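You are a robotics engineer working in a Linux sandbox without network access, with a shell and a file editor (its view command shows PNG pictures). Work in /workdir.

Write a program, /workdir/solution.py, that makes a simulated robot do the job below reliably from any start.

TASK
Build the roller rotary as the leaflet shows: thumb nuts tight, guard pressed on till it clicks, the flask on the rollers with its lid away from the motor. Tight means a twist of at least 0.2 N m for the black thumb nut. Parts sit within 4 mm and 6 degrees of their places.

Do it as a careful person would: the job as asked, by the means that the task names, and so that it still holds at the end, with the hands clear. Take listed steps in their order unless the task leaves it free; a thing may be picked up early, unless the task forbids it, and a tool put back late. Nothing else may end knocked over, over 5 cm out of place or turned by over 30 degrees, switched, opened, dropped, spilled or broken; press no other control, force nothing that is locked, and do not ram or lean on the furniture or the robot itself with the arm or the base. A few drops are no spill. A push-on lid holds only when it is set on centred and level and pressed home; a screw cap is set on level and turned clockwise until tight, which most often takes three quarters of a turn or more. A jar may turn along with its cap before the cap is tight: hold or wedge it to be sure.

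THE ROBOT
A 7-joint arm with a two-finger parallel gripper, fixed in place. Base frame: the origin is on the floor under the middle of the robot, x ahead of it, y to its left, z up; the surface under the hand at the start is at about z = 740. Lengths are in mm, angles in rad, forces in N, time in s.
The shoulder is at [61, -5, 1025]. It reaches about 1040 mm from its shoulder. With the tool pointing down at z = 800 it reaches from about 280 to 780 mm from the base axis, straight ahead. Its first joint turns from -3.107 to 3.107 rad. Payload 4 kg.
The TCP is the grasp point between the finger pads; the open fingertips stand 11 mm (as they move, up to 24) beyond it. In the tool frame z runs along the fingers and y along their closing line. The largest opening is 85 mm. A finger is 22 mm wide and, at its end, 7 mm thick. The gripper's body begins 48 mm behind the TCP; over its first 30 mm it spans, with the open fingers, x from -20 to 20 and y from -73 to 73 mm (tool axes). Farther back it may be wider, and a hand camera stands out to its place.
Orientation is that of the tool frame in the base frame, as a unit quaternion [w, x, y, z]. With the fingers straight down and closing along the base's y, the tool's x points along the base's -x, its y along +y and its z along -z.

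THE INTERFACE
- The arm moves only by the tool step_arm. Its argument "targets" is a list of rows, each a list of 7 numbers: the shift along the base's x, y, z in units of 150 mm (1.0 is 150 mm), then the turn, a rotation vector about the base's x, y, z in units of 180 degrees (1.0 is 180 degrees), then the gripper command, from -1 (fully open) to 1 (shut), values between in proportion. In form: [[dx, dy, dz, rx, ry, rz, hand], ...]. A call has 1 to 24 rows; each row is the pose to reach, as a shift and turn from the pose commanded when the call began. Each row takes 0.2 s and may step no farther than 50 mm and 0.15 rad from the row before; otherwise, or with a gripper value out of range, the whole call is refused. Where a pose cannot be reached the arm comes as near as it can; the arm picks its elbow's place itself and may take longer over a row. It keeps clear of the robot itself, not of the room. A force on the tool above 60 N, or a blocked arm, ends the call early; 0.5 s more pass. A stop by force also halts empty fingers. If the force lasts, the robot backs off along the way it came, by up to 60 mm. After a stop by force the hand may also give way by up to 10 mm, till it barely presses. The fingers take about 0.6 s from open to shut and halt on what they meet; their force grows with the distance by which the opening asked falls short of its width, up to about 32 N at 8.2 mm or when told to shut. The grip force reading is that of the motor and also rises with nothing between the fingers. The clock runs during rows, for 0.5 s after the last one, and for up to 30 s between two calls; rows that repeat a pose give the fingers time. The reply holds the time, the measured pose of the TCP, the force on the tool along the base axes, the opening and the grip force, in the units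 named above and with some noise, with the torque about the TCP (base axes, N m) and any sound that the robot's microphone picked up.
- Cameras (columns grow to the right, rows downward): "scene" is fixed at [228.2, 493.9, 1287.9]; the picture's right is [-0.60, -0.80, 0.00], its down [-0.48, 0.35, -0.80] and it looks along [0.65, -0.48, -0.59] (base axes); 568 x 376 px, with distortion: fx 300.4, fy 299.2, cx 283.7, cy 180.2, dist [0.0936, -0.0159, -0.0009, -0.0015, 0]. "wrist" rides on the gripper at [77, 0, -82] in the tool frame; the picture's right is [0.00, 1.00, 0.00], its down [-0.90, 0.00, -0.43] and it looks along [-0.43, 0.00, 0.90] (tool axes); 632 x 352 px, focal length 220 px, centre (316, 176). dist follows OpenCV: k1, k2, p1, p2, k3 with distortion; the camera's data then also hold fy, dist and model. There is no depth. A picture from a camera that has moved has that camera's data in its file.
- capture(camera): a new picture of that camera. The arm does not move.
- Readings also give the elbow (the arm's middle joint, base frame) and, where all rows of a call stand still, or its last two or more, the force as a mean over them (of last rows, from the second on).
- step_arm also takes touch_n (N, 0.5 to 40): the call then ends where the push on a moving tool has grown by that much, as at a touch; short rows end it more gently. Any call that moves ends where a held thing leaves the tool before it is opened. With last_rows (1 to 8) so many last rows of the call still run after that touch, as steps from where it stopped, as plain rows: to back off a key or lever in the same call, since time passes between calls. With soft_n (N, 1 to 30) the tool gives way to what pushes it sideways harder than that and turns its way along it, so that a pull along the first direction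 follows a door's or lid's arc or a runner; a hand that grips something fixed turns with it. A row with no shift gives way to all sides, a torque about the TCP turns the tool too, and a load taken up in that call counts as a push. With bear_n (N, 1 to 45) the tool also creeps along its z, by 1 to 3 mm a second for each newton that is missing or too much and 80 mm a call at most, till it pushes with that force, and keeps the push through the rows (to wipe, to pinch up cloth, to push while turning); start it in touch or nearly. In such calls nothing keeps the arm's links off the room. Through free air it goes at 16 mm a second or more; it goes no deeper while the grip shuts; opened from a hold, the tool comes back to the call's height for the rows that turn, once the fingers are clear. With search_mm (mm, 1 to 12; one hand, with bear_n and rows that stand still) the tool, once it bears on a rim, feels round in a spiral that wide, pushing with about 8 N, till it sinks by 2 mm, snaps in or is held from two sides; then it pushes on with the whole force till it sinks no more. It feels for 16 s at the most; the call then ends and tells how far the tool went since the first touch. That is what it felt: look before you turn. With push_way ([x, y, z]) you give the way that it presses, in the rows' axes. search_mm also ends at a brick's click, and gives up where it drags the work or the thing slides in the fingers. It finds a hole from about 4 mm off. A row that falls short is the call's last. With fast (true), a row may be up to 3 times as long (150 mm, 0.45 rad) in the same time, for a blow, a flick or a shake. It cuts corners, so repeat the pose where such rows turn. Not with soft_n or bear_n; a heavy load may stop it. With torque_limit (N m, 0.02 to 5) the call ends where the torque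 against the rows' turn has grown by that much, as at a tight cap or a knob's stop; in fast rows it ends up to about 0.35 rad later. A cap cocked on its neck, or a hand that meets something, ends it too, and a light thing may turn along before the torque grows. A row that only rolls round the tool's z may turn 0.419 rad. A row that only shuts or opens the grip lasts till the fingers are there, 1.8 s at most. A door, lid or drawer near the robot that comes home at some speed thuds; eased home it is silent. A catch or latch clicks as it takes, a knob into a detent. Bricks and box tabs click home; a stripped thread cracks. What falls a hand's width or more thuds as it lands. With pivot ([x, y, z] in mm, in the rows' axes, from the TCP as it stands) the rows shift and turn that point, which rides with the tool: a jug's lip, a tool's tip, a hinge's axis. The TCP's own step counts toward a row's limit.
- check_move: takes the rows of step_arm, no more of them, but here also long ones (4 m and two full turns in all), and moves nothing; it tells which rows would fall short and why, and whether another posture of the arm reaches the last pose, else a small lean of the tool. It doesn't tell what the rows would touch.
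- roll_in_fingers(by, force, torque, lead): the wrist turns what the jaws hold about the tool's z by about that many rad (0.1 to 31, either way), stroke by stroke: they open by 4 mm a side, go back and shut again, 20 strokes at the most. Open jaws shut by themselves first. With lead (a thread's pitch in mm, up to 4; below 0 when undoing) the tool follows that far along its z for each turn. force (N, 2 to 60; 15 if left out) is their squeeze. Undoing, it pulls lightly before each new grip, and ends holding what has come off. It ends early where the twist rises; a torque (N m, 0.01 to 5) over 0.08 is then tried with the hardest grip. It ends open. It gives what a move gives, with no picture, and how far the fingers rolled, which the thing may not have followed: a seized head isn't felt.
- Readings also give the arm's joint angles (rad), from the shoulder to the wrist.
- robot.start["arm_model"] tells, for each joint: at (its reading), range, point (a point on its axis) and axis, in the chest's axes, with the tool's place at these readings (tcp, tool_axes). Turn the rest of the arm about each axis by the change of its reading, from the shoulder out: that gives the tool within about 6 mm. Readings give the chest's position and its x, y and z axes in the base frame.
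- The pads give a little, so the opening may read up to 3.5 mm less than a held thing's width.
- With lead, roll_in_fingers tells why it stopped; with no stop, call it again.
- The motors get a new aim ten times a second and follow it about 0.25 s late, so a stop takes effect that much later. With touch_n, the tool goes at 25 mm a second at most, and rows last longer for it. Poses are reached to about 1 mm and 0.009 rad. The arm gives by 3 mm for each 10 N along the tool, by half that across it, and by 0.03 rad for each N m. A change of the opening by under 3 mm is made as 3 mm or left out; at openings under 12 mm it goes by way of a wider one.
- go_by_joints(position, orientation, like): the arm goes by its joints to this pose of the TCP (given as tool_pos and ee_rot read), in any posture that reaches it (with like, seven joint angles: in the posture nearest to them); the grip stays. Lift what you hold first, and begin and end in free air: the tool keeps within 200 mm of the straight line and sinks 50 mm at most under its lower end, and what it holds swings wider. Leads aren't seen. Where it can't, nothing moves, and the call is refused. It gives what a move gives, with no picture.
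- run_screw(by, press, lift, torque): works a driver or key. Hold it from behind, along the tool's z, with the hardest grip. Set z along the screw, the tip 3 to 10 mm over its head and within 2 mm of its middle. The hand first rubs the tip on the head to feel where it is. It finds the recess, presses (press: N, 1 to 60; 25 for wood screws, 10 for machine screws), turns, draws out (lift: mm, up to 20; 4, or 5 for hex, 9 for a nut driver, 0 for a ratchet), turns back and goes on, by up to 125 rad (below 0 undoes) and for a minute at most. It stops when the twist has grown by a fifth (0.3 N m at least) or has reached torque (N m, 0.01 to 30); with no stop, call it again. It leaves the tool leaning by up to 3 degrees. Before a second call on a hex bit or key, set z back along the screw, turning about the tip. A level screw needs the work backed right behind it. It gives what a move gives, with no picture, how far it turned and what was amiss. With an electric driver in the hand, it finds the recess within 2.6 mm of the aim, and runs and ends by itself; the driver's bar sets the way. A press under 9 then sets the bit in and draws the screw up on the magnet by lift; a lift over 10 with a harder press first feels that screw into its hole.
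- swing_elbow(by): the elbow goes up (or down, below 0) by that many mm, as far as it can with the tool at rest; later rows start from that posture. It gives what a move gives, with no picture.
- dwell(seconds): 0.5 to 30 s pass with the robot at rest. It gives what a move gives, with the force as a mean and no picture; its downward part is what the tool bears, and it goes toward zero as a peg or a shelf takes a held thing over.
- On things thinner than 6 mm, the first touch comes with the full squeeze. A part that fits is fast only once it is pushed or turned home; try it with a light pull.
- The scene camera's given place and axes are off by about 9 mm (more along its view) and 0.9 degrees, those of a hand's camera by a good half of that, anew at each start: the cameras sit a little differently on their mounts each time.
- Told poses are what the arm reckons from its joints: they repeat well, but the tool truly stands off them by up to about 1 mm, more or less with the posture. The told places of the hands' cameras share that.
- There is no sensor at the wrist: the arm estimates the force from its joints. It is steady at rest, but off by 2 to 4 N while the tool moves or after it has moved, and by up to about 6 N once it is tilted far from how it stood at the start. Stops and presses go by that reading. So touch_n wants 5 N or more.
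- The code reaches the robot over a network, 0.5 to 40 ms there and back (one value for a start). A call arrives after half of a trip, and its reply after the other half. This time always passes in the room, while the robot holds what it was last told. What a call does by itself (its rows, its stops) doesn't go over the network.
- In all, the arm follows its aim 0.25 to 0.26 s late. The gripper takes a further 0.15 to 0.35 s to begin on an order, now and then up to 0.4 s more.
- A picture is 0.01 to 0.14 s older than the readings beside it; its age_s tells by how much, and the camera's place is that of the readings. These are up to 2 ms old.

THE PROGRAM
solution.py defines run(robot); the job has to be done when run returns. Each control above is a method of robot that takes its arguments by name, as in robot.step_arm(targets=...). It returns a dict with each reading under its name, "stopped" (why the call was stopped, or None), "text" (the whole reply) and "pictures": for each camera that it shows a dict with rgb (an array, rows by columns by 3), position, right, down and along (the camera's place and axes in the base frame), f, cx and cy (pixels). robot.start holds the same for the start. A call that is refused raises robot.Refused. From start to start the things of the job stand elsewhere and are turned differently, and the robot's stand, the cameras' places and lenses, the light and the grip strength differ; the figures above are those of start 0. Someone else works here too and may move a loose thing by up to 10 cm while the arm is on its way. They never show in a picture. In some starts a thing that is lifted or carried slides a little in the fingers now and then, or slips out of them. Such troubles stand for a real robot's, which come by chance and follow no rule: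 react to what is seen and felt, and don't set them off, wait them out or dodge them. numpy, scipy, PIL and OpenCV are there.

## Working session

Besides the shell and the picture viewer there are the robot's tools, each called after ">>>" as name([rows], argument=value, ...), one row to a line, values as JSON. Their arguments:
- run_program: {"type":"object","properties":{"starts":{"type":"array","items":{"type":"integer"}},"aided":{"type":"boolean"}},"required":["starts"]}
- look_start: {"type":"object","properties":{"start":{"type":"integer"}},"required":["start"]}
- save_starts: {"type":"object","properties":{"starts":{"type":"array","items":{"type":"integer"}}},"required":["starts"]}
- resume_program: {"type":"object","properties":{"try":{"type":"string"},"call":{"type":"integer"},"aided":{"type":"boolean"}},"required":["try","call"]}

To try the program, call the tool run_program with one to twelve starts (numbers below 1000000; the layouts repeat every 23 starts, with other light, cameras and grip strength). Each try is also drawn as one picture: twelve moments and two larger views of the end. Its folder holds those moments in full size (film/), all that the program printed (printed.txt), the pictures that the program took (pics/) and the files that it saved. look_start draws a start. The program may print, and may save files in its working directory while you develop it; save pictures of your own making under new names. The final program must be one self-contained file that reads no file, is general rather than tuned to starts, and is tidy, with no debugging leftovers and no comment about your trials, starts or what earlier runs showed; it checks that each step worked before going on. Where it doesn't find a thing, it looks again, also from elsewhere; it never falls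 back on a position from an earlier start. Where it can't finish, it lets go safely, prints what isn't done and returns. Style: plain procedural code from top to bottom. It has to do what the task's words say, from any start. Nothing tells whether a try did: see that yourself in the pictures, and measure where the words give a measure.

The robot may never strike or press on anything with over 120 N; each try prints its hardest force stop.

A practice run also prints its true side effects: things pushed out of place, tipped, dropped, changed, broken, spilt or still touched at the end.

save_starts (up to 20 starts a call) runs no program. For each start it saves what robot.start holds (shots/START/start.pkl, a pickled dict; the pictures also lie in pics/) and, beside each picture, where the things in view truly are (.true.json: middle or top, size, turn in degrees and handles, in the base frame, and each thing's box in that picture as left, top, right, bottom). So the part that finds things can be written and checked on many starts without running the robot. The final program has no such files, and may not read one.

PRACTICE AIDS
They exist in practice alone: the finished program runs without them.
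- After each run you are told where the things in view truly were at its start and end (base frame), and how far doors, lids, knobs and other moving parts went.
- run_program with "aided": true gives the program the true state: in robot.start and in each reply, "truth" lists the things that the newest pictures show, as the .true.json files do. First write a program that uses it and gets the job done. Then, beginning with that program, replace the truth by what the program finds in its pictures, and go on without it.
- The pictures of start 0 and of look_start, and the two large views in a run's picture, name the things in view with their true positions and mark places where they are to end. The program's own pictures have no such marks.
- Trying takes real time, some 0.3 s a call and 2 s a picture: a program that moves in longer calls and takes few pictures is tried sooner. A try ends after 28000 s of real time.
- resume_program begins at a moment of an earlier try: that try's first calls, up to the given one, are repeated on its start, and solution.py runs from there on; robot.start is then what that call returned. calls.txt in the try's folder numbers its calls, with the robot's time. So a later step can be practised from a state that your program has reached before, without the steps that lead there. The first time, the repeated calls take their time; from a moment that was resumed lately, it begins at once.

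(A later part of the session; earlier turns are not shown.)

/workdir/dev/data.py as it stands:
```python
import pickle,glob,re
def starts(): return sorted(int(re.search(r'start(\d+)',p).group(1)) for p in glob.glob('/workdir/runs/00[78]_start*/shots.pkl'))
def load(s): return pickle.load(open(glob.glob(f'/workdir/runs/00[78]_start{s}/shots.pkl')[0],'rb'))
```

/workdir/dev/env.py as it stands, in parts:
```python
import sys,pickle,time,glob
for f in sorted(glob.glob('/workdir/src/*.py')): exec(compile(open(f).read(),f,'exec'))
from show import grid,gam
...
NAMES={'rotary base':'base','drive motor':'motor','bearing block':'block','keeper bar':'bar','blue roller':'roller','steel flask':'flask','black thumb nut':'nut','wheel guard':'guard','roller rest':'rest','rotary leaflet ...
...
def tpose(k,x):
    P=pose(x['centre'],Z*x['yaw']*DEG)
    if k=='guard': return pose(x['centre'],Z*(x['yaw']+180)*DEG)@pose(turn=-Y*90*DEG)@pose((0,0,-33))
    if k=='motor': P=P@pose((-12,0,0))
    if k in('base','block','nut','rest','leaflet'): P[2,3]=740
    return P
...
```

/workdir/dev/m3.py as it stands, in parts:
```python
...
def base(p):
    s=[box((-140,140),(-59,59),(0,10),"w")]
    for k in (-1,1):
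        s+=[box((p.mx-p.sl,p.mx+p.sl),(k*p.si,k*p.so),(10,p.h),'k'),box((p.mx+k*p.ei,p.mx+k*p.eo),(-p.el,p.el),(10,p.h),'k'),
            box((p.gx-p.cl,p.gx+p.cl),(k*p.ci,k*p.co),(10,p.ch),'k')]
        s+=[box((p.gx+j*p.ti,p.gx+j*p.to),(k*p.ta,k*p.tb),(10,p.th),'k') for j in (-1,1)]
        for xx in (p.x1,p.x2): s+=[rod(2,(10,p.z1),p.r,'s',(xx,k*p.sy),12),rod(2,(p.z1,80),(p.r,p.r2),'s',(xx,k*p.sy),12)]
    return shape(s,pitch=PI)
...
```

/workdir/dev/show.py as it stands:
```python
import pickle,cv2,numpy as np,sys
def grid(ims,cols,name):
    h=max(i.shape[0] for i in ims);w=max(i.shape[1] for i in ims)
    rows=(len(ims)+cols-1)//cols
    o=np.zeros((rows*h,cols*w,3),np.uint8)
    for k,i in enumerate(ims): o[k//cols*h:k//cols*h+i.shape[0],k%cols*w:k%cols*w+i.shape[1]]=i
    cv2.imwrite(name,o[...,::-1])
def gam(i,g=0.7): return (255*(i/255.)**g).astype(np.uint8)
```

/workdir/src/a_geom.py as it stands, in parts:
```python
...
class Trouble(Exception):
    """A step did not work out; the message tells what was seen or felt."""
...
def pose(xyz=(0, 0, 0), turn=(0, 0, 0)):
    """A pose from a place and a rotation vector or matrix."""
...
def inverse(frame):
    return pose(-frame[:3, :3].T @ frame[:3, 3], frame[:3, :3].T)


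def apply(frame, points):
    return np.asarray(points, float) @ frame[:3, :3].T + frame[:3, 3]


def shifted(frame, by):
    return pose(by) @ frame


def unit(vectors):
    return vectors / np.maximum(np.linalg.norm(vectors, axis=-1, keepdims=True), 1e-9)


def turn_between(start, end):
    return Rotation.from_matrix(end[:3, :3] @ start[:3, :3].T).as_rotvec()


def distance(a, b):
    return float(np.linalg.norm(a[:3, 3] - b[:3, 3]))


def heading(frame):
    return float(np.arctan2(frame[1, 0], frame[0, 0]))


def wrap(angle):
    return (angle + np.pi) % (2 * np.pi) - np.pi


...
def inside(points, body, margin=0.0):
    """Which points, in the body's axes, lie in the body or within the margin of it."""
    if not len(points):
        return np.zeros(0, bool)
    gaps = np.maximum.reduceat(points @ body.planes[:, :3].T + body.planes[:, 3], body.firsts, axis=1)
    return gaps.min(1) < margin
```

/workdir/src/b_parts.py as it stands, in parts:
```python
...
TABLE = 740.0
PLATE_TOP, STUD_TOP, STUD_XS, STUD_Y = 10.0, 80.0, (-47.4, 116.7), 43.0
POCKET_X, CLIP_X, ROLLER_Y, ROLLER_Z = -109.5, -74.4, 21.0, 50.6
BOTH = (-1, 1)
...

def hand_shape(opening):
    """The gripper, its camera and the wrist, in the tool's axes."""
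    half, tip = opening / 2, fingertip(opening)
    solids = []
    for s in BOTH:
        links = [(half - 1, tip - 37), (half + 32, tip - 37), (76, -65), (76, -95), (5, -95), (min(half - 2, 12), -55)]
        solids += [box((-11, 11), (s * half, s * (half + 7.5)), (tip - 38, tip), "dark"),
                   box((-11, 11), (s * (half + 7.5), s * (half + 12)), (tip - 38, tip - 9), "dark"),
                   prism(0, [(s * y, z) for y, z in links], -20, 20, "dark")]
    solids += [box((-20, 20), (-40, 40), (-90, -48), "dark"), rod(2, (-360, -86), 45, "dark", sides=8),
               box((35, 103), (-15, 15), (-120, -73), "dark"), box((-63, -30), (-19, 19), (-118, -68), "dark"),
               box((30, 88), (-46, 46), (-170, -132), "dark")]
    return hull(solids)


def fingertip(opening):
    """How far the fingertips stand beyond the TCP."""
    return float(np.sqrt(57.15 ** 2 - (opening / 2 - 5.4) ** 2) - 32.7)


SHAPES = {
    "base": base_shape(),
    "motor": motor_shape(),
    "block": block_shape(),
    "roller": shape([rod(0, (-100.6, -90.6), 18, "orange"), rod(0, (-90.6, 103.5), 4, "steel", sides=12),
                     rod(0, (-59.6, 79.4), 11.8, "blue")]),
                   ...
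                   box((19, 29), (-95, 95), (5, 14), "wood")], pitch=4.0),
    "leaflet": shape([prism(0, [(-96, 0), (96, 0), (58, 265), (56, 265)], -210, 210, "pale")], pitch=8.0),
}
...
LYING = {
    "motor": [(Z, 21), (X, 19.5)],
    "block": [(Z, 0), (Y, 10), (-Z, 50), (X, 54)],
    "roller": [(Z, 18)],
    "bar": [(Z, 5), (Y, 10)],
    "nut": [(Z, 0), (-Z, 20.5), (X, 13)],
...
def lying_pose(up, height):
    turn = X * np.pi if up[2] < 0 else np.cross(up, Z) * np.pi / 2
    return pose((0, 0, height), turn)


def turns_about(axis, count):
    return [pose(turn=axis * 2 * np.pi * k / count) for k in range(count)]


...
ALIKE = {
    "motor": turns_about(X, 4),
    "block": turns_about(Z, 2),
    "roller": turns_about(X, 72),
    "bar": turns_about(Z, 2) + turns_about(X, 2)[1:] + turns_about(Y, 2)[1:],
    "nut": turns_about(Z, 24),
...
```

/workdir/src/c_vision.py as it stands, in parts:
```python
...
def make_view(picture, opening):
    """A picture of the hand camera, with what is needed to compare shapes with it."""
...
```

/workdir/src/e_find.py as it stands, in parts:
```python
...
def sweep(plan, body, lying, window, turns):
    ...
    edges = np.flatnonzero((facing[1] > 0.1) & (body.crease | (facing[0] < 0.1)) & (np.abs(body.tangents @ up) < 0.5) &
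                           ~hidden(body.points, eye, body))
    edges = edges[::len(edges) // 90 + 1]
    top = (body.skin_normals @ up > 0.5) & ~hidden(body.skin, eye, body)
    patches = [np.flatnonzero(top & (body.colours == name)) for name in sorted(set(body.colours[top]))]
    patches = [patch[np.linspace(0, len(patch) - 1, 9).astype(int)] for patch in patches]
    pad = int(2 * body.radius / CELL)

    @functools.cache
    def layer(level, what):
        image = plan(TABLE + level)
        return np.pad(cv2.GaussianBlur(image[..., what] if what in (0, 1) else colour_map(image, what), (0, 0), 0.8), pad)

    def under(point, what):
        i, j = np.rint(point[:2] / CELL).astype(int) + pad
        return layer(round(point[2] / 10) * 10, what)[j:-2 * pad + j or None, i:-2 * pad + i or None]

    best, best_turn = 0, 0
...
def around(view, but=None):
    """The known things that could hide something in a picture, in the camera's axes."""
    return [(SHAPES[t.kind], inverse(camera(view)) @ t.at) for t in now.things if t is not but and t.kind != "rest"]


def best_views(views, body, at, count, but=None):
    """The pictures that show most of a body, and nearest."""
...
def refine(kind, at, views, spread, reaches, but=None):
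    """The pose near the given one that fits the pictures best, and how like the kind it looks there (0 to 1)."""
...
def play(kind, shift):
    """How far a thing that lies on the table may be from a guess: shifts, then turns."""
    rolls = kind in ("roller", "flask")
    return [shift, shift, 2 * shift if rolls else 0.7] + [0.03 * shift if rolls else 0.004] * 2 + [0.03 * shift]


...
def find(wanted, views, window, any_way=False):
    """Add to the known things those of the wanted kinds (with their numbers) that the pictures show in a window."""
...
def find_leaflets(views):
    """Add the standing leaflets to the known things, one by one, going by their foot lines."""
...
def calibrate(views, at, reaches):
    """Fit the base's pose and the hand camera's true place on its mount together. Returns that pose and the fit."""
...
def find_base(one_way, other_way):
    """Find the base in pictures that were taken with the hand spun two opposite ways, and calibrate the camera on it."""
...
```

```bash
cd /workdir && sed -i 's/-210, 210, "pale")/-210, 210, "steel")/' src/b_parts.py && python - <<'E'
s=open('src/b_parts.py').read()
s=s.replace("def hand_shape(opening):","@functools.cache\ndef hand_shape(opening):")
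s+='''AXES = {"roller": X, "flask": X, "nut": Z}  # of the round kinds

# Pinches: the point between the pads, the closing line, the width there, and how far the fingertips may pass the point.
PINCHES = {
    "motor": [((0, 0, 0), Y, 41.5, (6, 1))],
    "block": [((0, 0, 40), Y, 20, (5, 1)), ((0, 0, 25), Z, 50, (5, 1)), ((35, 0, 25), Z, 50, (3,)), ((35, 0, 30), Y, 20, (5,)),
              ((0, 0, 14), Y, 20, (3,))],
    "roller": [((5, 0, 0), Y, 23.6, (5, 3))],
    "bar": [((0, 0, 0), Y, 20, (2, 0.5, -1))],
    "nut": [((0, 0, 14.5), Y, 26, (5, 2))],
    "guard": [((0, 0, 63), X, 22, (2.5,))] + [((0, s * 44, z), Y, 4, (3, -1)) for s in BOTH for z in (24, 32, 50)],
    "flask": [((-8, 0, 0), Y, 54, (9, 5))],
}
'''
open('src/b_parts.py','w').write(s)
E
cat > src/d_arm.py <<'E'
# ---------------------------------------------------------------- the arm

SHOULDER, UPPER_ARM, FOREARM, HAND_LENGTH = np.array([60.0, 0.0, 1024.8]), 420.8, 314.3, 309.5
DOWN = pose(turn=Y * np.pi)
MOUNT = pose((77, 0.7, -81), Rotation.from_matrix([[0, -0.9027, -0.4302], [1, 0, 0], [0, -0.4302, 0.9027]]).as_matrix())


def wrist_of(tools):
    return tools[..., :3, 3] - HAND_LENGTH * tools[..., :3, 2] - SHOULDER


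def posture(tools):
    """The joint angles, with the elbow up, for one pose of the tool or an array of them."""
    wrist = wrist_of(tools)
    span = np.linalg.norm(wrist, axis=-1)
    first = np.arctan2(wrist[..., 1], wrist[..., 0])
    elbow = np.arccos(np.clip((span ** 2 - UPPER_ARM ** 2 - FOREARM ** 2) / (2 * UPPER_ARM * FOREARM), -1, 1))
    second = np.arccos(wrist[..., 2] / span) - np.arctan2(FOREARM * np.sin(elbow), UPPER_ARM + FOREARM * np.cos(elbow))
    c, s, cp, sp = (f(a)[..., None] for a in (first, second + elbow) for f in (np.cos, np.sin))
    ahead, left, up = c * tools[..., 0, :3] + s * tools[..., 1, :3], c * tools[..., 1, :3] - s * tools[..., 0, :3], tools[..., 2, :3]
    across, along = cp * ahead - sp * up, sp * ahead + cp * up
    return np.stack([first, second, 0 * first, elbow, -np.arctan2(left[..., 2], across[..., 2]),
                     np.arccos(np.clip(along[..., 2], -1, 1)), -np.arctan2(-along[..., 1], along[..., 0])], -1)


def in_reach(tools, slack=3.0):
    wrist, angles = wrist_of(tools), np.abs(posture(tools))
    span = np.linalg.norm(wrist, axis=-1)
    return ((265 < span) & (span < UPPER_ARM + FOREARM - slack) & (wrist[..., 0] > 120) & (angles[..., 4] < 1.4) &
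            (0.2 < angles[..., 5]) & (angles[..., 5] < 1.98) & (angles[..., 6] < 2.6))


def drawn_in(tool, slack=3.0):
    """The pose, moved level toward the robot as far as it takes to reach it."""
    wrist = wrist_of(tool)
    excess = np.hypot(*wrist[:2]) - np.sqrt((UPPER_ARM + FOREARM - slack) ** 2 - wrist[2] ** 2)
    return shifted(tool, -unit(wrist * (1, 1, 0)) * max(excess, 0))


def upright(xyz, spin, lean=(0, 0, 0)):
    """A pose with the fingers down, spun about the vertical and then leaned by a rotation vector."""
    return pose(xyz, lean) @ pose(turn=Z * spin) @ DOWN


def spin_and_lean(tool):
    axis = np.cross(-Z, tool[:3, 2])
    lean = unit(axis) * np.arctan2(np.linalg.norm(axis), -tool[2, 2])
    return heading(pose(turn=-lean) @ tool @ DOWN), lean


def note(reply, aim=None):
    """Keep the newest readings, and the pose last commanded where that is known."""
    w, x, y, z = reply["ee_rot"]
    now.reply, now.tool = reply, pose(reply["tool_pos"], Rotation.from_quat([x, y, z, w]).as_matrix())
    now.aim = now.tool if aim is None or reply["stopped"] else aim
    return reply


def send(poses, **options):
    """Run the tool through poses. Tells whether it got to the end unstopped."""
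    while poses:
        batch, poses = poses[:24], poses[24:]
        rows = [[*map(float, (p[:3, 3] - now.aim[:3, 3]) / 150), *map(float, turn_between(now.aim, p) / np.pi), now.grip]
                for p in batch]
        note(now.robot.step_arm(targets=rows, **options), batch[-1])
        trace("send", len(batch), options, (now.tool - batch[-1])[:3, 3], turn_between(batch[-1], now.tool) * 1000, readings())
        if now.reply["stopped"]:
            return False
        if distance(now.tool, now.aim) > 15 and np.linalg.norm(now.reply["force"]) < 20:
            now.aim = now.tool
            return False
    return True


def line(start, end, stride):
    turn = turn_between(start, end)
    count = int(max(distance(start, end) / stride, np.linalg.norm(turn) / 0.1)) + 1
    return [pose(start[:3, 3] + (end - start)[:3, 3] * k, pose(turn=turn * k)[:3, :3] @ start[:3, :3])
            for k in np.arange(1, count + 1) / count]


def slide(end, stride=25, **options):
    """Move the tool straight to a pose. Tells whether it got there unstopped."""
    return send(line(now.aim, end, stride), **options)


def swing(start, end):
    """Poses from start to end that spin the hand the way round that its last joint allows."""
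    (spin_a, lean_a), (spin_b, lean_b) = spin_and_lean(start), spin_and_lean(end)
    a, b = np.array(now.reply["joint angles"]), posture(end)
    expected = b[0] + b[4] + b[6] - (a[0] + a[4] + a[6] - a[2] * np.cos(a[1]))
    spin = expected + wrap(spin_b - spin_a - expected)
    count = int(max(distance(start, end) / 40, (abs(spin) + np.linalg.norm(lean_b - lean_a)) / 0.13)) + 1
    return [drawn_in(upright(start[:3, 3] + (end - start)[:3, 3] * k, spin_a + spin * k, lean_a + (lean_b - lean_a) * k))
            for k in np.arange(1, count + 1) / count]


def by_joints(tool):
    x, y, z, w = Rotation.from_matrix(tool[:3, :3]).as_quat().tolist()
    note(now.robot.go_by_joints(position=tool[:3, 3].tolist(), orientation=[w, x, y, z], like=posture(tool).tolist()))


def set_opening(width):
    now.grip = float(np.clip(1 - width / 42.5, -1, 1))
    send([now.aim] * 3)


def opening():
    return round(float(np.clip(now.reply["gripper_width"], 0, 85)))
E
cat > src/f_plan.py <<'E'
# ---------------------------------------------------------------- planning grasps and ways

CARRY_HEIGHT = TABLE + 72  # above every loose part


def obstacles(but=None):
    return np.vstack([np.zeros((0, 3))] + [apply(t.at, SHAPES[t.kind].cloud) for t in now.things if t is not but])


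def touches(body, at, cloud, margin):
    """Whether a body at a pose comes within the margin of any point of a cloud."""
    points = apply(inverse(at), cloud)
    close = ((points > body.corners.min(0) - margin) & (points < body.corners.max(0) + margin)).all(1)
    return inside(points[close], body, margin).any()


def lowest(body, at):
    return apply(at, body.corners)[:, 2].min()


def hand_clear(tool, width, cloud, margin):
    hand = hand_shape(min(85, round(width)))
    return lowest(hand, tool) > TABLE + min(margin, 1.5) and not touches(hand, tool, cloud, margin)


@functools.cache
def grasps(kind):
    """Every grasp of a kind: the tool's pose in the part's axes, the width, the pinched point, and how poor the grasp is."""
    found = []
    for rank, (point, closing, width, depths) in enumerate(PINCHES[kind]):
        for side, pitch, depth in itertools.product(BOTH, np.arange(0, 360, 5) * DEG, depths):
            way = pose(turn=closing * pitch)[:3, :3] @ (X if closing[2] else -Z)
            if kind in ("roller", "flask") and way[2] > -0.5:
                continue
            tool = pose(point + way * (depth - fingertip(width)), np.array([np.cross(side * closing, way), side * closing, way]).T)
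            found.append((tool, width, point, 0.04 * min(rank, 3) + 0.02 * (depths[0] - depth)))
    return SimpleNamespace(**{name: np.array(column) for name, column in zip(("tools", "widths", "points", "costs"), zip(*found))})


def levelled(kind, at):
    """A round part's pose, turned about its own axis so that its grasps come from straight above."""
    if kind not in AXES or abs(at[2, :3] @ AXES[kind]) > 0.7:
        return at
    axis = AXES[kind]
    start = Z if axis[0] else X
    return at @ pose(turn=axis * np.arctan2(at[2, :3] @ np.cross(axis, start), at[2, :3] @ start))


def strain(tools, most_lean):
    """How awkward poses of the tool are; infinite for those that won't do."""
    lean = np.arccos(np.clip(-tools[..., 2, 2], -1, 1))
    cost, good = np.full(lean.shape, np.inf), lean < most_lean * DEG
    angles = np.abs(posture(tools[good]))
    cost[good] = np.where(in_reach(tools[good]), lean[good] + lean[good] ** 2 + 0.01 * angles[:, 6] + 0.05 * angles[:, 4], np.inf)
    return cost


def stand(kind, at, most_lean=56, rolls=(0,), rise=0):
    """A place of a part, with the tool's pose and its cost for each turn that leaves the part alike and each grasp.

    Rolls tilt the jaws against the part's faces, to reach farther; rise is the way straight up that must be in reach too.
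    """
    grips, tools, extra = grasps(kind), [], []
    for roll in rolls:
        pinched = np.array([pose((0, 0, (p - g[:3, 3]) @ g[:3, 2])) for g, p in zip(grips.tools, grips.points)])
        rolled = grips.tools @ pinched @ pose(turn=X * roll * DEG) @ np.linalg.inv(pinched)
        tools += [levelled(kind, at) @ turn @ rolled for turn in ALIKE[kind]]
        extra += [0.015 * abs(roll)] * len(ALIKE[kind])
    tools = np.array(tools)
    costs = np.maximum(strain(tools, most_lean), strain(pose(Z * rise) @ tools, most_lean)) + np.array(extra)[:, None]
    return SimpleNamespace(kind=kind, at=at, tools=tools, costs=costs, least=costs.min(0), tried={})


def approach(place, grasp, cloud):
    """The best pose of the tool for a grasp at a place with the hand clear of all else, and the opening to come or leave with."""
    if grasp not in place.tried:
        place.tried[grasp] = None
        width, own = grasps(place.kind).widths[grasp], apply(place.at, SHAPES[place.kind].cloud)
        order = [k for k in np.argsort(place.costs[:, grasp])[:14] if np.isfinite(place.costs[k, grasp])]
        for (spare, margin), k in itertools.product(((20, 4), (12, 2.5), (7, 1)), order):
            tool = place.tools[k, grasp]
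            if (hand_clear(tool, width, cloud, margin) and hand_clear(tool, width + spare, own, 0.5) and
                    all(hand_clear(tool @ pose(-Z * back), width + spare, cloud, margin) for back in (0, 20, 45))):
                place.tried[grasp] = SimpleNamespace(tool=tool, opening=width + spare, width=width, grasp=grasp)
                break
    return place.tried[grasp]


def move_cost(start, end):
    return start.least + end.least + grasps(start.kind).costs


def link(start, end, cloud):
    """How to take a part at one place so that it can be put down at another; None where no grasp serves both."""
    costs = move_cost(start, end)
    for grasp in np.argsort(costs)[:40]:
        if np.isfinite(costs[grasp]) and approach(end, grasp, cloud) and approach(start, grasp, cloud):
            return approach(start, grasp, cloud)


def stages(part, cloud):
    """Places on free patches of the table to lay a part down on, in each way that it can lie."""
    spots = np.array([(x, y) for x in range(400, 641, 30) for y in range(-330, 451, 30) if np.hypot(x, y) < 640])
    room = np.array([np.linalg.norm(cloud[:, :2] - spot, axis=1).min() for spot in spots]) - SHAPES[part.kind].radius
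    worth = np.minimum(room, 90) - 0.05 * np.linalg.norm(spots - part.at[:2, 3], axis=1)
    chosen = []
    for k in np.argsort(-worth):
        if room[k] > 5 and len(chosen) < 2 and all(np.linalg.norm(spots[k] - c) > 100 for c in chosen):
            chosen.append(spots[k])
    middle = SHAPES[part.kind].corners.mean(0)
    places = []
    for spot, (up, height), turn in itertools.product(chosen, LYING[part.kind], turns_about(Z, 12)):
        at = turn @ lying_pose(up, height)
        places.append(stand(part.kind, shifted(at, (*(spot - apply(at, middle)[:2]), TABLE))))
    return places


def route(part, seat):
    """How to take a part next, and the place on the table where it goes first if no one grasp gets it to its seat."""
    cloud = obstacles(part)
    start = stand(part.kind, part.at, rolls=(0,) if part.kind in AXES else (0, -3, 3, -6, 6, -9, 9, -12, 12))
    end = stand(part.kind, seat.at, seat.most_lean, rise=seat.rise)
    if link(start, end, cloud):
        return link(start, end, cloud), None
    places = stages(part, cloud)
    for count in (1, 2):
        ways = [(start, *between, end) for between in itertools.permutations(places, count)]
        costs = np.array([sum(move_cost(a, b).min() for a, b in zip(way, way[1:])) for way in ways])
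        for k in np.argsort(costs)[:150]:
            if np.isfinite(costs[k]) and all(link(a, b, cloud) for a, b in zip(ways[k], ways[k][1:])):
                return link(start, ways[k][1], cloud), ways[k][1]
    raise Trouble(f"no grasp gets the {part.kind} to its place")


def travel(goal):
    """Go to a pose through free air, over everything and round the leaflets."""
    cloud, start = obstacles(now.held), now.aim
    bodies = [(hand_shape(opening()), pose())] + ([(SHAPES[now.held.kind], now.hold)] if now.held else [])

    def crowded(tool, margin, floor):
        return any(lowest(body, tool @ at) < floor or touches(body, tool @ at, cloud, margin) for body, at in bodies)

    def aloft(tool, height, pull):
        return drawn_in(shifted(tool, Z * (height - tool[2, 3]) - pull * unit(wrist_of(tool) * (1, 1, 0))))

    for rise, pull in sorted(itertools.product((0, 25, 50, 90, 140, 200), (0, 50, 120, 200)), key=sum):
        top = max(start[2, 3], goal[2, 3]) + rise
        first, last = aloft(start, top, pull), aloft(goal, top, pull)
        up, across, down = line(start, first, 30), swing(first, last), line(last, goal, 30)
        if not any(crowded(p, 10, CARRY_HEIGHT - 8) for p in across) and not any(crowded(p, 0, TABLE) for p in up + down):
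            break
    else:
        raise Trouble("no free way was found for the hand")
    trace("travel", rise, pull)
    if not send(up * (distance(start, first) > 1) + across + down):
        raise Trouble(f"the arm was stopped on its way ({now.reply['stopped']})")
    if abs(now.reply["joint angles"][2]) > 0.5:
        note(now.robot.swing_elbow(by=200), now.aim)
E
cat > src/g_steps.py <<'E'
# ---------------------------------------------------------------- looking

COUNTS = dict(motor=1, block=2, roller=2, bar=2, nut=4, guard=1, flask=1, rest=1)
WHOLE_TABLE = (280, 1000, -620, 700)


def look():
    view = make_view(now.robot.capture(camera="wrist")["pictures"]["wrist"], opening())
    trace_view(view)
    return view


def look_from(tool):
    travel(drawn_in(tool))
    return look()


def missing():
    counts = {kind: count - sum(t.kind == kind for t in now.things) for kind, count in COUNTS.items()}
    return {kind: count for kind, count in counts.items() if count}


def find_missing(views, window, any_way=False):
    """Find the parts that aren't known: first those with clear edges, then the others in what is left of the pictures."""
    for vague in (False, True):
        find({kind: count for kind, count in missing().items() if (kind in ("flask", "rest")) == vague}, views, window, any_way)


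def scan_table(shift=0):
    """Pictures of the whole table: one row of them going left, and one coming back with the hand spun round."""
    rows = (90, [(500, -480), (570, -260), (590, -40), (590, 180), (550, 400)]), (270, [(470, 530), (520, 320), (500, 100), (500, -120), (500, -340)])
    return [[look_from(upright((x - shift / 2, y + shift, 1000), spin * DEG)) for x, y in row] for spin, row in rows]


def survey():
    """Find the base, calibrate the camera on it, and find everything else."""
    by_joints(upright((480, -150, 1030), 90 * DEG))
    for shift in (0, 90, -70):
        there, back = scan_table(shift)
        at = find_base(there, back)
        if at is not None:
            break
    else:
        raise Trouble("the base was not found")
    now.base = SimpleNamespace(kind="base", at=at, done=True)
    now.things.append(now.base)
    find_leaflets(there + back)
    find_missing(there + back, WHOLE_TABLE)
    close = [look_from(upright((*at[:2, 3], 915), spin * DEG) @ pose(-25 * X)) for spin in (270, 180, 90)]
    now.base.at, now.lens, _ = calibrate(there + back + close, at, (4, 3, 2, 2))
    trace("survey", now.lens[:3, 3], [(t.kind, t.at[:3, 3].round().tolist()) for t in now.things], missing())


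def take_stock(views, window):
    """Bring the loose things in a window up to date: follow those that are still about there, and find the others anew."""
    for thing in [t for t in now.things if not t.done and t.kind in COUNTS]:
        near = best_views(views, SHAPES[thing.kind], thing.at, 3, thing)
        if near and window[0] < thing.at[0, 3] < window[1] and window[2] < thing.at[1, 3] < window[3]:
            thing.at, likeness = refine(thing.kind, thing.at, near, play(thing.kind, 3), (5, 3, 2, 2), thing)
            if likeness < LEAST_LIKENESS[thing.kind]:
                forget(thing)
    find_missing(views, window, any_way=True)
    trace("stock", [(t.kind, t.at[:3, 3].round().tolist()) for t in now.things if not t.done], missing())


def forget(thing):
    now.things = [t for t in now.things if t is not thing]


def look_around(place):
    """Look at the table round a place from two sides."""
    x, y = np.clip(place[0], 420, 620), place[1]
    set_opening(85)
    spins = sorted((90, 270), key=lambda spin: abs(posture(upright((x, y, 990), spin * DEG))[6] - now.reply["joint angles"][6]))
    views = [look_from(upright((x, y, 990), spin * DEG) @ pose(20 * X)) for spin in spins]
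    take_stock(views, (max(place[0] - 220, WHOLE_TABLE[0]), place[0] + 220, y - 220, y + 220))


def loose_part(kind):
    """The nearest loose part of a kind; the table is searched again where none is known."""
    for shift in (60, -60, None):
        parts = [t for t in now.things if t.kind == kind and not t.done]
        if parts:
            return min(parts, key=lambda t: distance(t.at, now.tool))
        if shift:
            set_opening(85)
            take_stock(sum(scan_table(shift), []), WHOLE_TABLE)
    raise Trouble(f"no loose {kind} was found")


# ---------------------------------------------------------------- taking and putting

def sight(part, take):
    """Look at a part from just over its grasp. Tells whether it lies as the grasp was planned for."""
    if abs(opening() - take.opening) > 3:
        set_opening(take.opening)
    above = take.tool @ pose(-75 * Z)
    view = look_from(shifted(above, Z * max(0, CARRY_HEIGHT - lowest(hand_shape(opening()), above))))
    at, likeness = refine(part.kind, part.at, [view], play(part.kind, 2), (8, 5, 3, 2, 2), part)
    trace("sight", part.kind, (at - part.at)[:3, 3], turn_between(part.at, at) / DEG, likeness)
    if likeness < LEAST_LIKENESS[part.kind]:
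        raise Trouble(f"the {part.kind} is not where it was")
    take.tool, part.at = at @ inverse(part.at) @ take.tool, at


def pick(part, take):
    """Take a part and lift it clear."""
    ready = drawn_in(take.tool @ pose(-45 * Z))
    if not (slide(ready) and slide(take.tool, 15, touch_n=10)) and distance(now.tool, take.tool) > 2.5:
        slide(ready)
        raise Trouble(f"the hand met something on its way to the {part.kind}")
    set_opening(0)
    if not take.width - 4.5 < now.reply["gripper_width"] < take.width + 3:
        set_opening(take.opening)
        slide(ready)
        raise Trouble(f"the grasp missed the {part.kind}")
    now.held, now.hold = part, between_pads(inverse(now.tool) @ part.at, part.kind, take.grasp)
    rise = CARRY_HEIGHT - min(lowest(SHAPES[part.kind], part.at), lowest(hand_shape(opening()), now.tool))
    if not send([drawn_in(shifted(now.aim, Z * h)) for h in (4, 12, *np.linspace(25, max(rise, 30), 4))]):
        raise Trouble(f"the {part.kind} did not come up ({now.reply['stopped']})")


def between_pads(hold, kind, grasp):
    """A part's pose in the hand once the pads have centred and squared it: the planned one, shifted and pitched."""
    planned, point = inverse(grasps(kind).tools[grasp]), grasps(kind).points[grasp]
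    turn = min(ALIKE[kind], key=lambda t: np.linalg.norm(turn_between(planned, hold @ t)))
    hold = hold @ turn
    square = pose(turn=Y * turn_between(planned, hold)[1]) @ planned
    return shifted(square, (apply(hold, point) - apply(square, point)) * (1, 0, 1))


def check_hold(view):
    """Measure how the held part sits in the fingers, and where the base is, in one picture."""
    part, body = now.held, SHAPES[now.held.kind]
    to_camera, pinch = inverse(MOUNT @ now.lens), pose(Z * (fingertip(opening()) - 8))
    others = around(view, part)

    def hold(x):
        return pinch @ pose(x[:3], x[3:]) @ inverse(pinch) @ now.hold

    x, met = fit(lambda x: [(view, body, to_camera @ hold(x), ())], [3, 0.7, 3, 0.006, 0.05, 0.006], (10, 6, 4, 3, 2, 2))
    trace("hold", x[:3], x[3:] / DEG, met)
    if met < 0.45:
        raise Trouble(f"the {part.kind} does not sit in the fingers as it should")
    now.hold = hold(x)
    part.at = view.told @ inverse(MOUNT) @ now.hold


def base_seen(view):
    """The base's pose as this picture shows it, which shares the errors of all else that is measured in it."""
    at, likeness = refine("base", now.base.at, [view], [1, 1, 0.7, 0.001, 0.001, 0.004], (3, 2, 2), now.base)
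    trace("base", (at - now.base.at)[:3, 3], turn_between(now.base.at, at) / DEG, likeness)
    return at if likeness > 0.3 else now.base.at


def tool_for(at, most_lean=56, near=None):
    """The tool's pose that puts the held part there; of the turns that leave the part alike, the handiest or the nearest."""
    kind = now.held.kind
    tools = np.array([at @ turn @ inverse(now.hold) for turn in ALIKE[kind]])
    if near is not None:
        best = min(tools, key=lambda t: np.linalg.norm(turn_between(t, near)))
        if kind not in AXES:
            return best
        axis = at[:3, :3] @ AXES[kind]
        return pose(at[:3, 3], axis * (turn_between(best, near) @ axis)) @ pose(-at[:3, 3]) @ best


def let_go(width):
    """Open the fingers and draw them back."""
    part = now.held
    part.at = now.tool @ now.hold
    set_opening(width)
    now.held = None
    slide(drawn_in(now.aim @ pose(-20 * Z)), 8)
    slide(drawn_in(now.aim @ pose(-40 * Z)))


def lay_down(part, put):
    """Put the held part down on the table."""
    body = SHAPES[part.kind]
    travel(drawn_in(shifted(put.tool, Z * (CARRY_HEIGHT - TABLE))))
    check_hold(look())
    tool = tool_for(put.tool @ inverse(grasps(part.kind).tools[put.grasp]), near=put.tool)
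    tool = shifted(tool, Z * (TABLE - lowest(body, tool @ now.hold)))
    if not slide(shifted(tool, 25 * Z)):
        raise Trouble(f"the {part.kind} was not laid down ({now.reply['stopped']})")
    slide(shifted(tool, -2 * Z), 10, touch_n=6)
    let_go(put.opening)


def insert(part, seat, put):
    """Lower the held part into its seat, looking again after each time that it catches on something."""
    travel(drawn_in(shifted(put.tool, Z * (seat.rise + 8))))
    for attempt in range(4):
        view = look()
        check_hold(view)
        tool = tool_for(base_seen(view) @ seat.place, near=put.tool)
        if not slide(shifted(tool, Z * seat.rise), 6):
            raise Trouble(f"the arm was stopped over the seat ({now.reply['stopped']})")
        slide(shifted(tool, -Z * seat.push), 10, touch_n=12)
        short = now.tool[2, 3] - tool[2, 3]
        trace("insert", part.kind, attempt, "short", short, (now.tool - tool)[:2, 3])
        if now.reply["gripper_width"] < put.width - 5:
            raise Trouble(f"the {part.kind} slipped out")
        if short < seat.slack:
            return
        slide(drawn_in(shifted(tool, Z * (seat.rise + 8))))
    raise Trouble(f"the {part.kind} does not go into its seat")


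def check_seated(part, seat):
    view = look()
    goal = base_seen(view) @ seat.place @ pose(-Z * seat.drop)
    at, likeness = refine(part.kind, goal, [view], [2, 2, 2, 0.03, 0.03, 0.03], (6, 4, 3, 2, 2), part)
    trace("seated", part.kind, (inverse(goal) @ at)[:3, 3], turn_between(goal, at) / DEG, likeness)
    part.at, part.done = now.base.at @ inverse(base_seen(view)) @ at, True


def fit_part(kind, place, rise, most_lean, push=2.0, slack=2.5, drop=0.0):
    seat = SimpleNamespace(place=place @ pose(Z * drop), at=now.base.at @ place @ pose(Z * drop), rise=rise, most_lean=most_lean,
                           push=push, slack=slack, drop=drop)
    part = loose_part(kind)
    while True:
        take, put, stage = route(part, seat)
        trace("route", kind, part.at[:3, 3], "stage" if stage else "direct", [np.r_[spin_and_lean(t.tool)] / DEG for t in (take, put)], take.opening, put.opening)
        sight(part, take)
        pick(part, take)
        if not stage:
            break
        lay_down(part, put)
    insert(part, seat, put)
    if kind == "nut":
        for k in range(4):
            note(now.robot.roll_in_fingers(by=31, force=20, torque=0.3, lead=1.25))
            trace("roll", now.reply["text"])
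            if "twist" in now.reply["text"] or now.reply["stopped"]:
                break
    let_go(put.opening)
    check_seated(part, seat)


def run(robot):
    now.robot, now.grip, now.lens, now.calibrated, now.things, now.held = robot, -1.0, pose(), False, [], None
    now.guesses = []
    note(robot.start)
    survey()
    fit_part("motor", pose((POCKET_X, 0, PLATE_TOP + 21)), 16, 16)
    for x in STUD_XS:
        fit_part("block", pose((x, 0, PLATE_TOP), Z * 90 * DEG), 76, 16)
    for side in BOTH:
        fit_part("roller", pose((24.7, side * ROLLER_Y, ROLLER_Z)), 22, 16)
    for x in STUD_XS:
        fit_part("bar", pose((x, 0, 65), Z * 90 * DEG), 22, 16, push=0, drop=4)
    fit_part("nut", pose((STUD_XS[1], STUD_Y, 77)), 10, 3.5, push=8, slack=9)
E
python - <<'E'
s=open('/workdir/src/f_plan.py').read()
s=s.replace("            return approach(start, grasp, cloud)\n","            return approach(start, grasp, cloud), approach(end, grasp, cloud)\n")
s=s.replace("return link(start, end, cloud), None","return *link(start, end, cloud), None").replace("return link(start, ways[k][1], cloud), ways[k][1]","return *link(start, ways[k][1], cloud), ways[k][1]")
open('/workdir/src/f_plan.py','w').write(s)
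E
cat > dev/tracing.py <<'E'
import pickle,time
np.set_printoptions(suppress=True,precision=2,linewidth=220)
_log=[None]; _t0=time.time(); _views=[]
def _f(a):
    if isinstance(a,(float,np.floating)): return f'{a:.2f}'
    return str(a)
def trace(*a):
    if _log[0] is None: _log[0]=open('log.txt','w',buffering=1)
    print(f"[{getattr(now,'reply',{}).get('t',0):.0f}|{time.time()-_t0:.0f}]",*map(_f,a),file=_log[0])
def readings():
    r=now.reply
    extra={k:v for k,v in r.items() if 'sound' in k and v}
    return f"F{np.round(r['force']).astype(int).tolist()} w{r['gripper_width']} j{np.round(r['joint angles'],1).tolist()} {r['stopped'] or ''} {extra or ''}"
def trace_view(v):
    _views.append(1); n=len(_views)
    trace('view',n)
    pickle.dump(dict(jpg=cv2.imencode('.png',v.rgb)[1],told=v.told,f=v.f,centre=v.centre,opening=v.opening,lens=now.lens,calibrated=now.calibrated,tool=now.tool,
        things=[(t.kind,t.at,t.done,t is now.held) for t in now.things],hold=getattr(now,'hold',None)),open(f'v{n:03d}.pkl','wb'))
E
cat > build.py <<'E'
"""build.py dev|final: joins src/*.py into solution.py"""
import glob,re,sys
parts=[open(f).read().strip('\n') for f in sorted(glob.glob('/workdir/src/*.py'))]
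if sys.argv[1]=='dev':
    parts.insert(1,open('/workdir/dev/tracing.py').read())
    parts+=[open(f).read() for f in sys.argv[2:]]
text='\n\n\n'.join(parts)+'\n'
if sys.argv[1]=='final':
    text=re.sub(r'(?m)^ *trace(_view)?\(.*\n','',text)
compile(text,'solution.py','exec')
open('/workdir/solution.py','w').write(text)
print(len(text.split('\n')),'lines')
E
cat >> dev/env.py <<'E'
def trace(*a): print(*a)
E
cat > dev/p1.py <<'E'
from env import *
import json
SEATS=[("motor",pose((POCKET_X,0,31)),16,16)]+[("block",pose((x,0,10),Z*90*DEG),76,16) for x in STUD_XS]+[("roller",pose((24.7,s*21,ROLLER_Z)),22,16) for s in BOTH]+[("bar",pose((x,0,69),Z*90*DEG),22,16) for x in STUD_XS]+[("nut",pose((x,s*43,77)),10,3.5) for x in STUD_XS for s in BOTH]+[("guard",pose((CLIP_X,0,10)),72,10),("flask",pose((35,0,83.4)),20,45)]
for s in [int(a) for a in sys.argv[1:]] or range(23):
    tr={}
    for f in glob.glob(f'/workdir/shots/{s}/pics/*.true.json'):
        for x in json.load(open(f))['things']: tr[(x['name'],tuple(x['centre']))]=x
    if s in starts():
        for x in load(s)[1]: tr[(x['name'],tuple(x['centre']))]=x
    now.things=[]; now.held=None
    for x in tr.values():
        k=NAMES.get(x['name']) or ('leaflet' if 'leaflet' in x['name'] else None)
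        if k: now.things.append(SimpleNamespace(kind=k,at=tpose(k,x),done=k=='base'))
    B=[t for t in now.things if t.kind=='base'][0].at; out=[]; t0=time.time()
    for k,pl,rise,ml in SEATS:
        c=[t for t in now.things if t.kind==k and not t.done]
        if not c: out.append(k+'?'); continue
        p=c[0]; seat=SimpleNamespace(at=B@pl,rise=rise,most_lean=ml); o=''
        try:
            for n in range(4):
                take,put,st=route(p,seat)
                l=[np.linalg.norm(spin_and_lean(t.tool)[1])/DEG for t in (take,put)]
                o+=f'({l[0]:.0f}>{l[1]:.0f}{"!" if take.opening-take.width<10 else ""})' if max(l)>3 or st or take.opening-take.width<10 else ''
                if not st: break
                p.at=st.at
        except Trouble as e: o+='FAIL'
        p.at=seat.at@pose((0,0,{'bar':-4,'nut':-7}.get(k,0))); p.done=True
        if o: out.append(k+o)
    print(s,round(time.time()-t0,1),' '.join(out))
E
cd dev && python p1.py
```

```text
0 4.4 roller(0>0!) roller(5>5!) guardFAIL flask(36>30!)
1 3.8 roller(0>0!) roller(0>10!) guardFAIL flask(20>20)
2 4.2 roller(5>5!) bar(5>5) guardFAIL
3 4.0 roller(0>0!) roller(0>10!) guardFAIL
4 7.8 roller(7>5!) nutFAIL nut(10>10) guardFAIL flaskFAIL
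5 4.0 roller(0>0!) roller(0>10!) guardFAIL
6 4.2 block(9>0) roller(0>10) bar(9>0) guardFAIL flask(31>10!)
7 4.0 roller(0>10!) bar(5>5) guardFAIL flask(30>0!)
8 4.2 roller(0>0!) roller(0>10!) bar(10>5) guardFAIL
9 4.0 roller(0>10!) guardFAIL
10 4.4 roller(0>0!) roller(0>10!) bar(3>0) nutFAIL guardFAIL flask(18>10)
11 4.6 roller(0>0!) roller(0>10!) guardFAIL flask(10>0)
12 4.0 block(5>5) roller(5>5!) guardFAIL flask(21>20!)
13 4.8 roller(0>0!) roller(0>10) nut(10>10) guardFAIL flask(33>15)
14 4.1 bar(8>5) nut(15>15) guardFAIL flask(21>5)
15 4.7 roller(5>0) nutFAIL nut(15>15) guardFAIL flask(10>10)
16 4.0 roller(0>10) guardFAIL
17 3.8 motor(3>0) roller(5>10) guardFAIL flask(25>5)
18 3.7 roller(0>0!) roller(0>10!) guardFAIL
19 4.1 block(12>0) roller(0>0!) roller(0>10!) guardFAIL flask(10>0)
20 4.5 roller(5>5!) nut(5>5) guardFAIL flask(38>25!)
21 4.2 roller(5>10) nut(15>15) guardFAIL
22 3.6 roller(5>11) guardFAIL flask(21>15)
```

```bash
cd /workdir && python - <<'E'
s=open('src/f_plan.py').read()
s=s.replace('''        for (spare, margin), k in itertools.product(((20, 4), (12, 2.5), (7, 1)), order):
''','''        choices = itertools.product(order, ((20, 4, 0), (12, 2.5, 0.03), (7, 1, 0.1)))
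        for k, (spare, margin, _) in sorted(choices, key=lambda c: place.costs[c[0], grasp] + c[1][2]):
''').replace("[:14]","[:20]")
open('src/f_plan.py','w').write(s)
s=open('dev/p1.py').read()
s=s.replace('pose((CLIP_X,0,10)),72,10','pose((CLIP_X,0,13)),70,10').replace("10,3.5)","10,6)")
s=s.replace("except Trouble as e: o+='FAIL'","except Trouble as e: o+='FAIL'+str(p.at[:3,3].round())+str(round(heading(p.at)/DEG))")
open('dev/p1.py','w').write(s)
E
cd dev && python p1.py
```

```text
0 3.2 roller(0>0!) roller(5>0!) guard(45>45) flask(36>30!)
1 2.9 roller(0>0!) roller(0>0!) guard(35>55!) flask(20>20)
2 3.0 motor(0>0!) roller(5>0!) bar(5>5) guard(45>45)
3 5.5 roller(0>0!) roller(0>0!) guard(0>0)(45>45)
4 6.4 roller(7>5!) nut(5>5) nut(10>10) guard(35>55) flaskFAIL[863. 476. 767.]151
5 5.3 roller(0>0!) roller(0>0!) guard(0>0)(45>45)
6 5.5 block(9>0) bar(9>0) guard(0>0)FAIL[357. -60. 751.]180 flask(31>10!)
7 2.9 roller(0>0!) bar(5>5) guard(36>55) flask(30>0!)
8 2.9 roller(0>0!) roller(0>0!) bar(10>5) guard(36>55)
9 2.9 roller(0>0!) guard(45>45)
10 5.4 roller(0>0!) roller(0>0!) bar(3>0) nut(5>5) guard(8>5)(35>55) flask(18>10)
11 3.1 roller(0>0!) roller(0>0!) guard(45>45) flask(10>0)
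12 3.6 block(5>5) roller(5>0!) guard(40>50) flask(21>20!)
13 3.5 roller(0>0!) nut(10>10) guard(35>55) flask(33>15)
14 3.6 bar(8>5) nut(15>15) guard(45>45) flask(21>5)
15 3.5 roller(5>0) nut(5>5) nut(15>15) guard(35>55) flask(10>10)
16 3.0 guard(36>55)
17 3.0 motor(0>0!) roller(5>0) guard(35>55) flask(25>5)
18 3.0 roller(0>0!) roller(0>0!) guard(45>45)
19 3.0 block(12>0) roller(0>0!) roller(0>0!) guard(45>45) flask(10>0)
20 3.1 roller(5>0!) nut(5>5) guard(35>55) flask(38>25!)
21 6.1 roller(5>0) nut(15>15) guard(9>0)(35>55)
22 3.0 roller(5>5) guard(35>55) flask(21>15)
```

```bash
cd /workdir && python - <<'E'
s=open('src/f_plan.py').read()
s=s.replace("worth = np.minimum(room, 90) - 0.05 * np.linalg.norm(spots - part.at[:2, 3], axis=1)","worth = np.minimum(room, 70) - 0.1 * np.linalg.norm(spots - (540, now.base.at[1, 3]), axis=1)")
open('src/f_plan.py','w').write(s)
s=open('src/b_parts.py').read()
s=s.replace('"flask": [((-8, 0, 0), Y, 54, (9, 5))],','"flask": [((-8, 0, 0), Y, 54, (9, 5)), ((17, 0, 0), Y, 54, (6, 3)), ((-36, 0, 0), Y, 54, (6, 3))],')
open('src/b_parts.py','w').write(s)
s=open('dev/p1.py').read()
s=s.replace("    B=[t for t in now.things if t.kind=='base'][0].at;","    now.base=[t for t in now.things if t.kind=='base'][0]; B=now.base.at;")
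open('dev/p1.py','w').write(s)
E
cd dev && python p1.py 4 6 0 20; cd .. && python build.py dev
```

```text
4 8.4 roller(7>5!) nut(5>5) nut(10>10) guard(35>55) flaskFAIL[863. 476. 767.]151
6 5.4 block(9>0) bar(9>0) guard(0>0)(45>45)
0 3.2 roller(0>0!) roller(5>0!) guard(45>45) flask(36>20!)
20 3.0 roller(5>0!) nut(5>5) guard(35>55) flask(35>5!)
1251 lines
```

>>> run_program(starts=[0], aided=true)

```text
start 0: the program crashed; ended at 234 s after 144 calls; force stops 0; side effects: none; picture: runs/009_start0/film.png
truly, at the start (base frame, mm): rotary base middle [619.0, 123.0, 780.0], turned -93.0 degrees; drive motor middle [613.0, -324.0, 761.0], turned -94.0 degrees; bearing block middle [436.0, 124.0, 765.0], turned -175.0 degrees; keeper bar middle [482.0, -165.0, 745.0], turned 124.0 degrees; bearing block middle [366.0, -236.0, 765.0], turned -155.0 degrees; keeper bar middle [735.0, -75.0, 745.0], turned -93.0 degrees; blue roller middle [629.0, 408.0, 765.0], turned -90.0 degrees; blue roller middle [691.0, 408.0, 765.0], turned -90.0 degrees; steel flask middle [875.0, 396.0, 767.0], turned -127.0 degrees; black thumb nut middle [723.0, 163.0, 750.0], turned 65.0 degrees; black thumb nut middle [356.0, -55.0, 750.0], turned 136.0 degrees; black thumb nut middle [432.0, -9.0, 750.0], turned -34.0 degrees; black thumb nut middle [490.0, 193.0, 750.0], turned -140.0 degrees; wheel guard middle [642.0, -171.0, 751.0], turned 76.0 degrees
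truly, at the end (base frame, mm): rotary base middle [619.0, 123.0, 780.0], turned -93.0 degrees; drive motor middle [625.0, 220.0, 773.0], turned -93.0 degrees; bearing block middle [622.0, 170.0, 777.0], turned 177.0 degrees; keeper bar middle [612.0, 7.0, 807.0], turned 177.0 degrees; bearing block middle [612.0, 6.0, 777.0], turned 177.0 degrees; keeper bar middle [621.0, 170.0, 807.0], turned -3.0 degrees; blue roller middle [597.0, 99.0, 793.0], turned -93.0 degrees; blue roller middle [639.0, 96.0, 793.0], turned -93.0 degrees; steel flask middle [875.0, 396.0, 767.0], turned -127.0 degrees; black thumb nut middle [723.0, 163.0, 750.0], turned 65.0 degrees; black thumb nut middle [356.0, -55.0, 750.0], turned 136.0 degrees; black thumb nut middle [489.0, 20.0, 750.0], turned -34.0 degrees; black thumb nut middle [490.0, 193.0, 750.0], turned -140.0 degrees; wheel guard middle [642.0, -171.0, 751.0], turned 76.0 degrees; rotary leaflet middle [866.0, 104.0, 873.0], turned -90.0 degrees
truly, parts that move: brown gift box left lid wing turns from 90 (shut) to 0 (open) degrees: 0 at the start, 0 to 0 on the way, 0 at the end; brown gift box lid flap turns from 90 (shut) to 0 (open) degrees: 0 at the start, 0 to 0 on the way, 0 at the end; brown gift box lid turns from 90 (shut) to 0 (open) degrees: 0 at the start, 0 to 0 on the way, 0 at the end
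Traceback (most recent call last):
  File "solution.py", line 1250, in run
    fit_part("nut", pose((STUD_XS[1], STUD_Y, 77)), 10, 3.5, push=8, slack=9)
    ~~~~~~~~^^^^^^^^^^^^^^^^^^^^^^^^^^^^^^^^^^^^^^^^^^^^^^^^^^^^^^^^^^^^^^^^^
  File "solution.py", line 1223, in fit_part
    pick(part, take)
    ~~~~^^^^^^^^^^^^
  File "solution.py", line 1112, in pick
    raise Trouble(f"the grasp missed the {part.kind}")
<run_path>.Trouble: the grasp missed the nut
```

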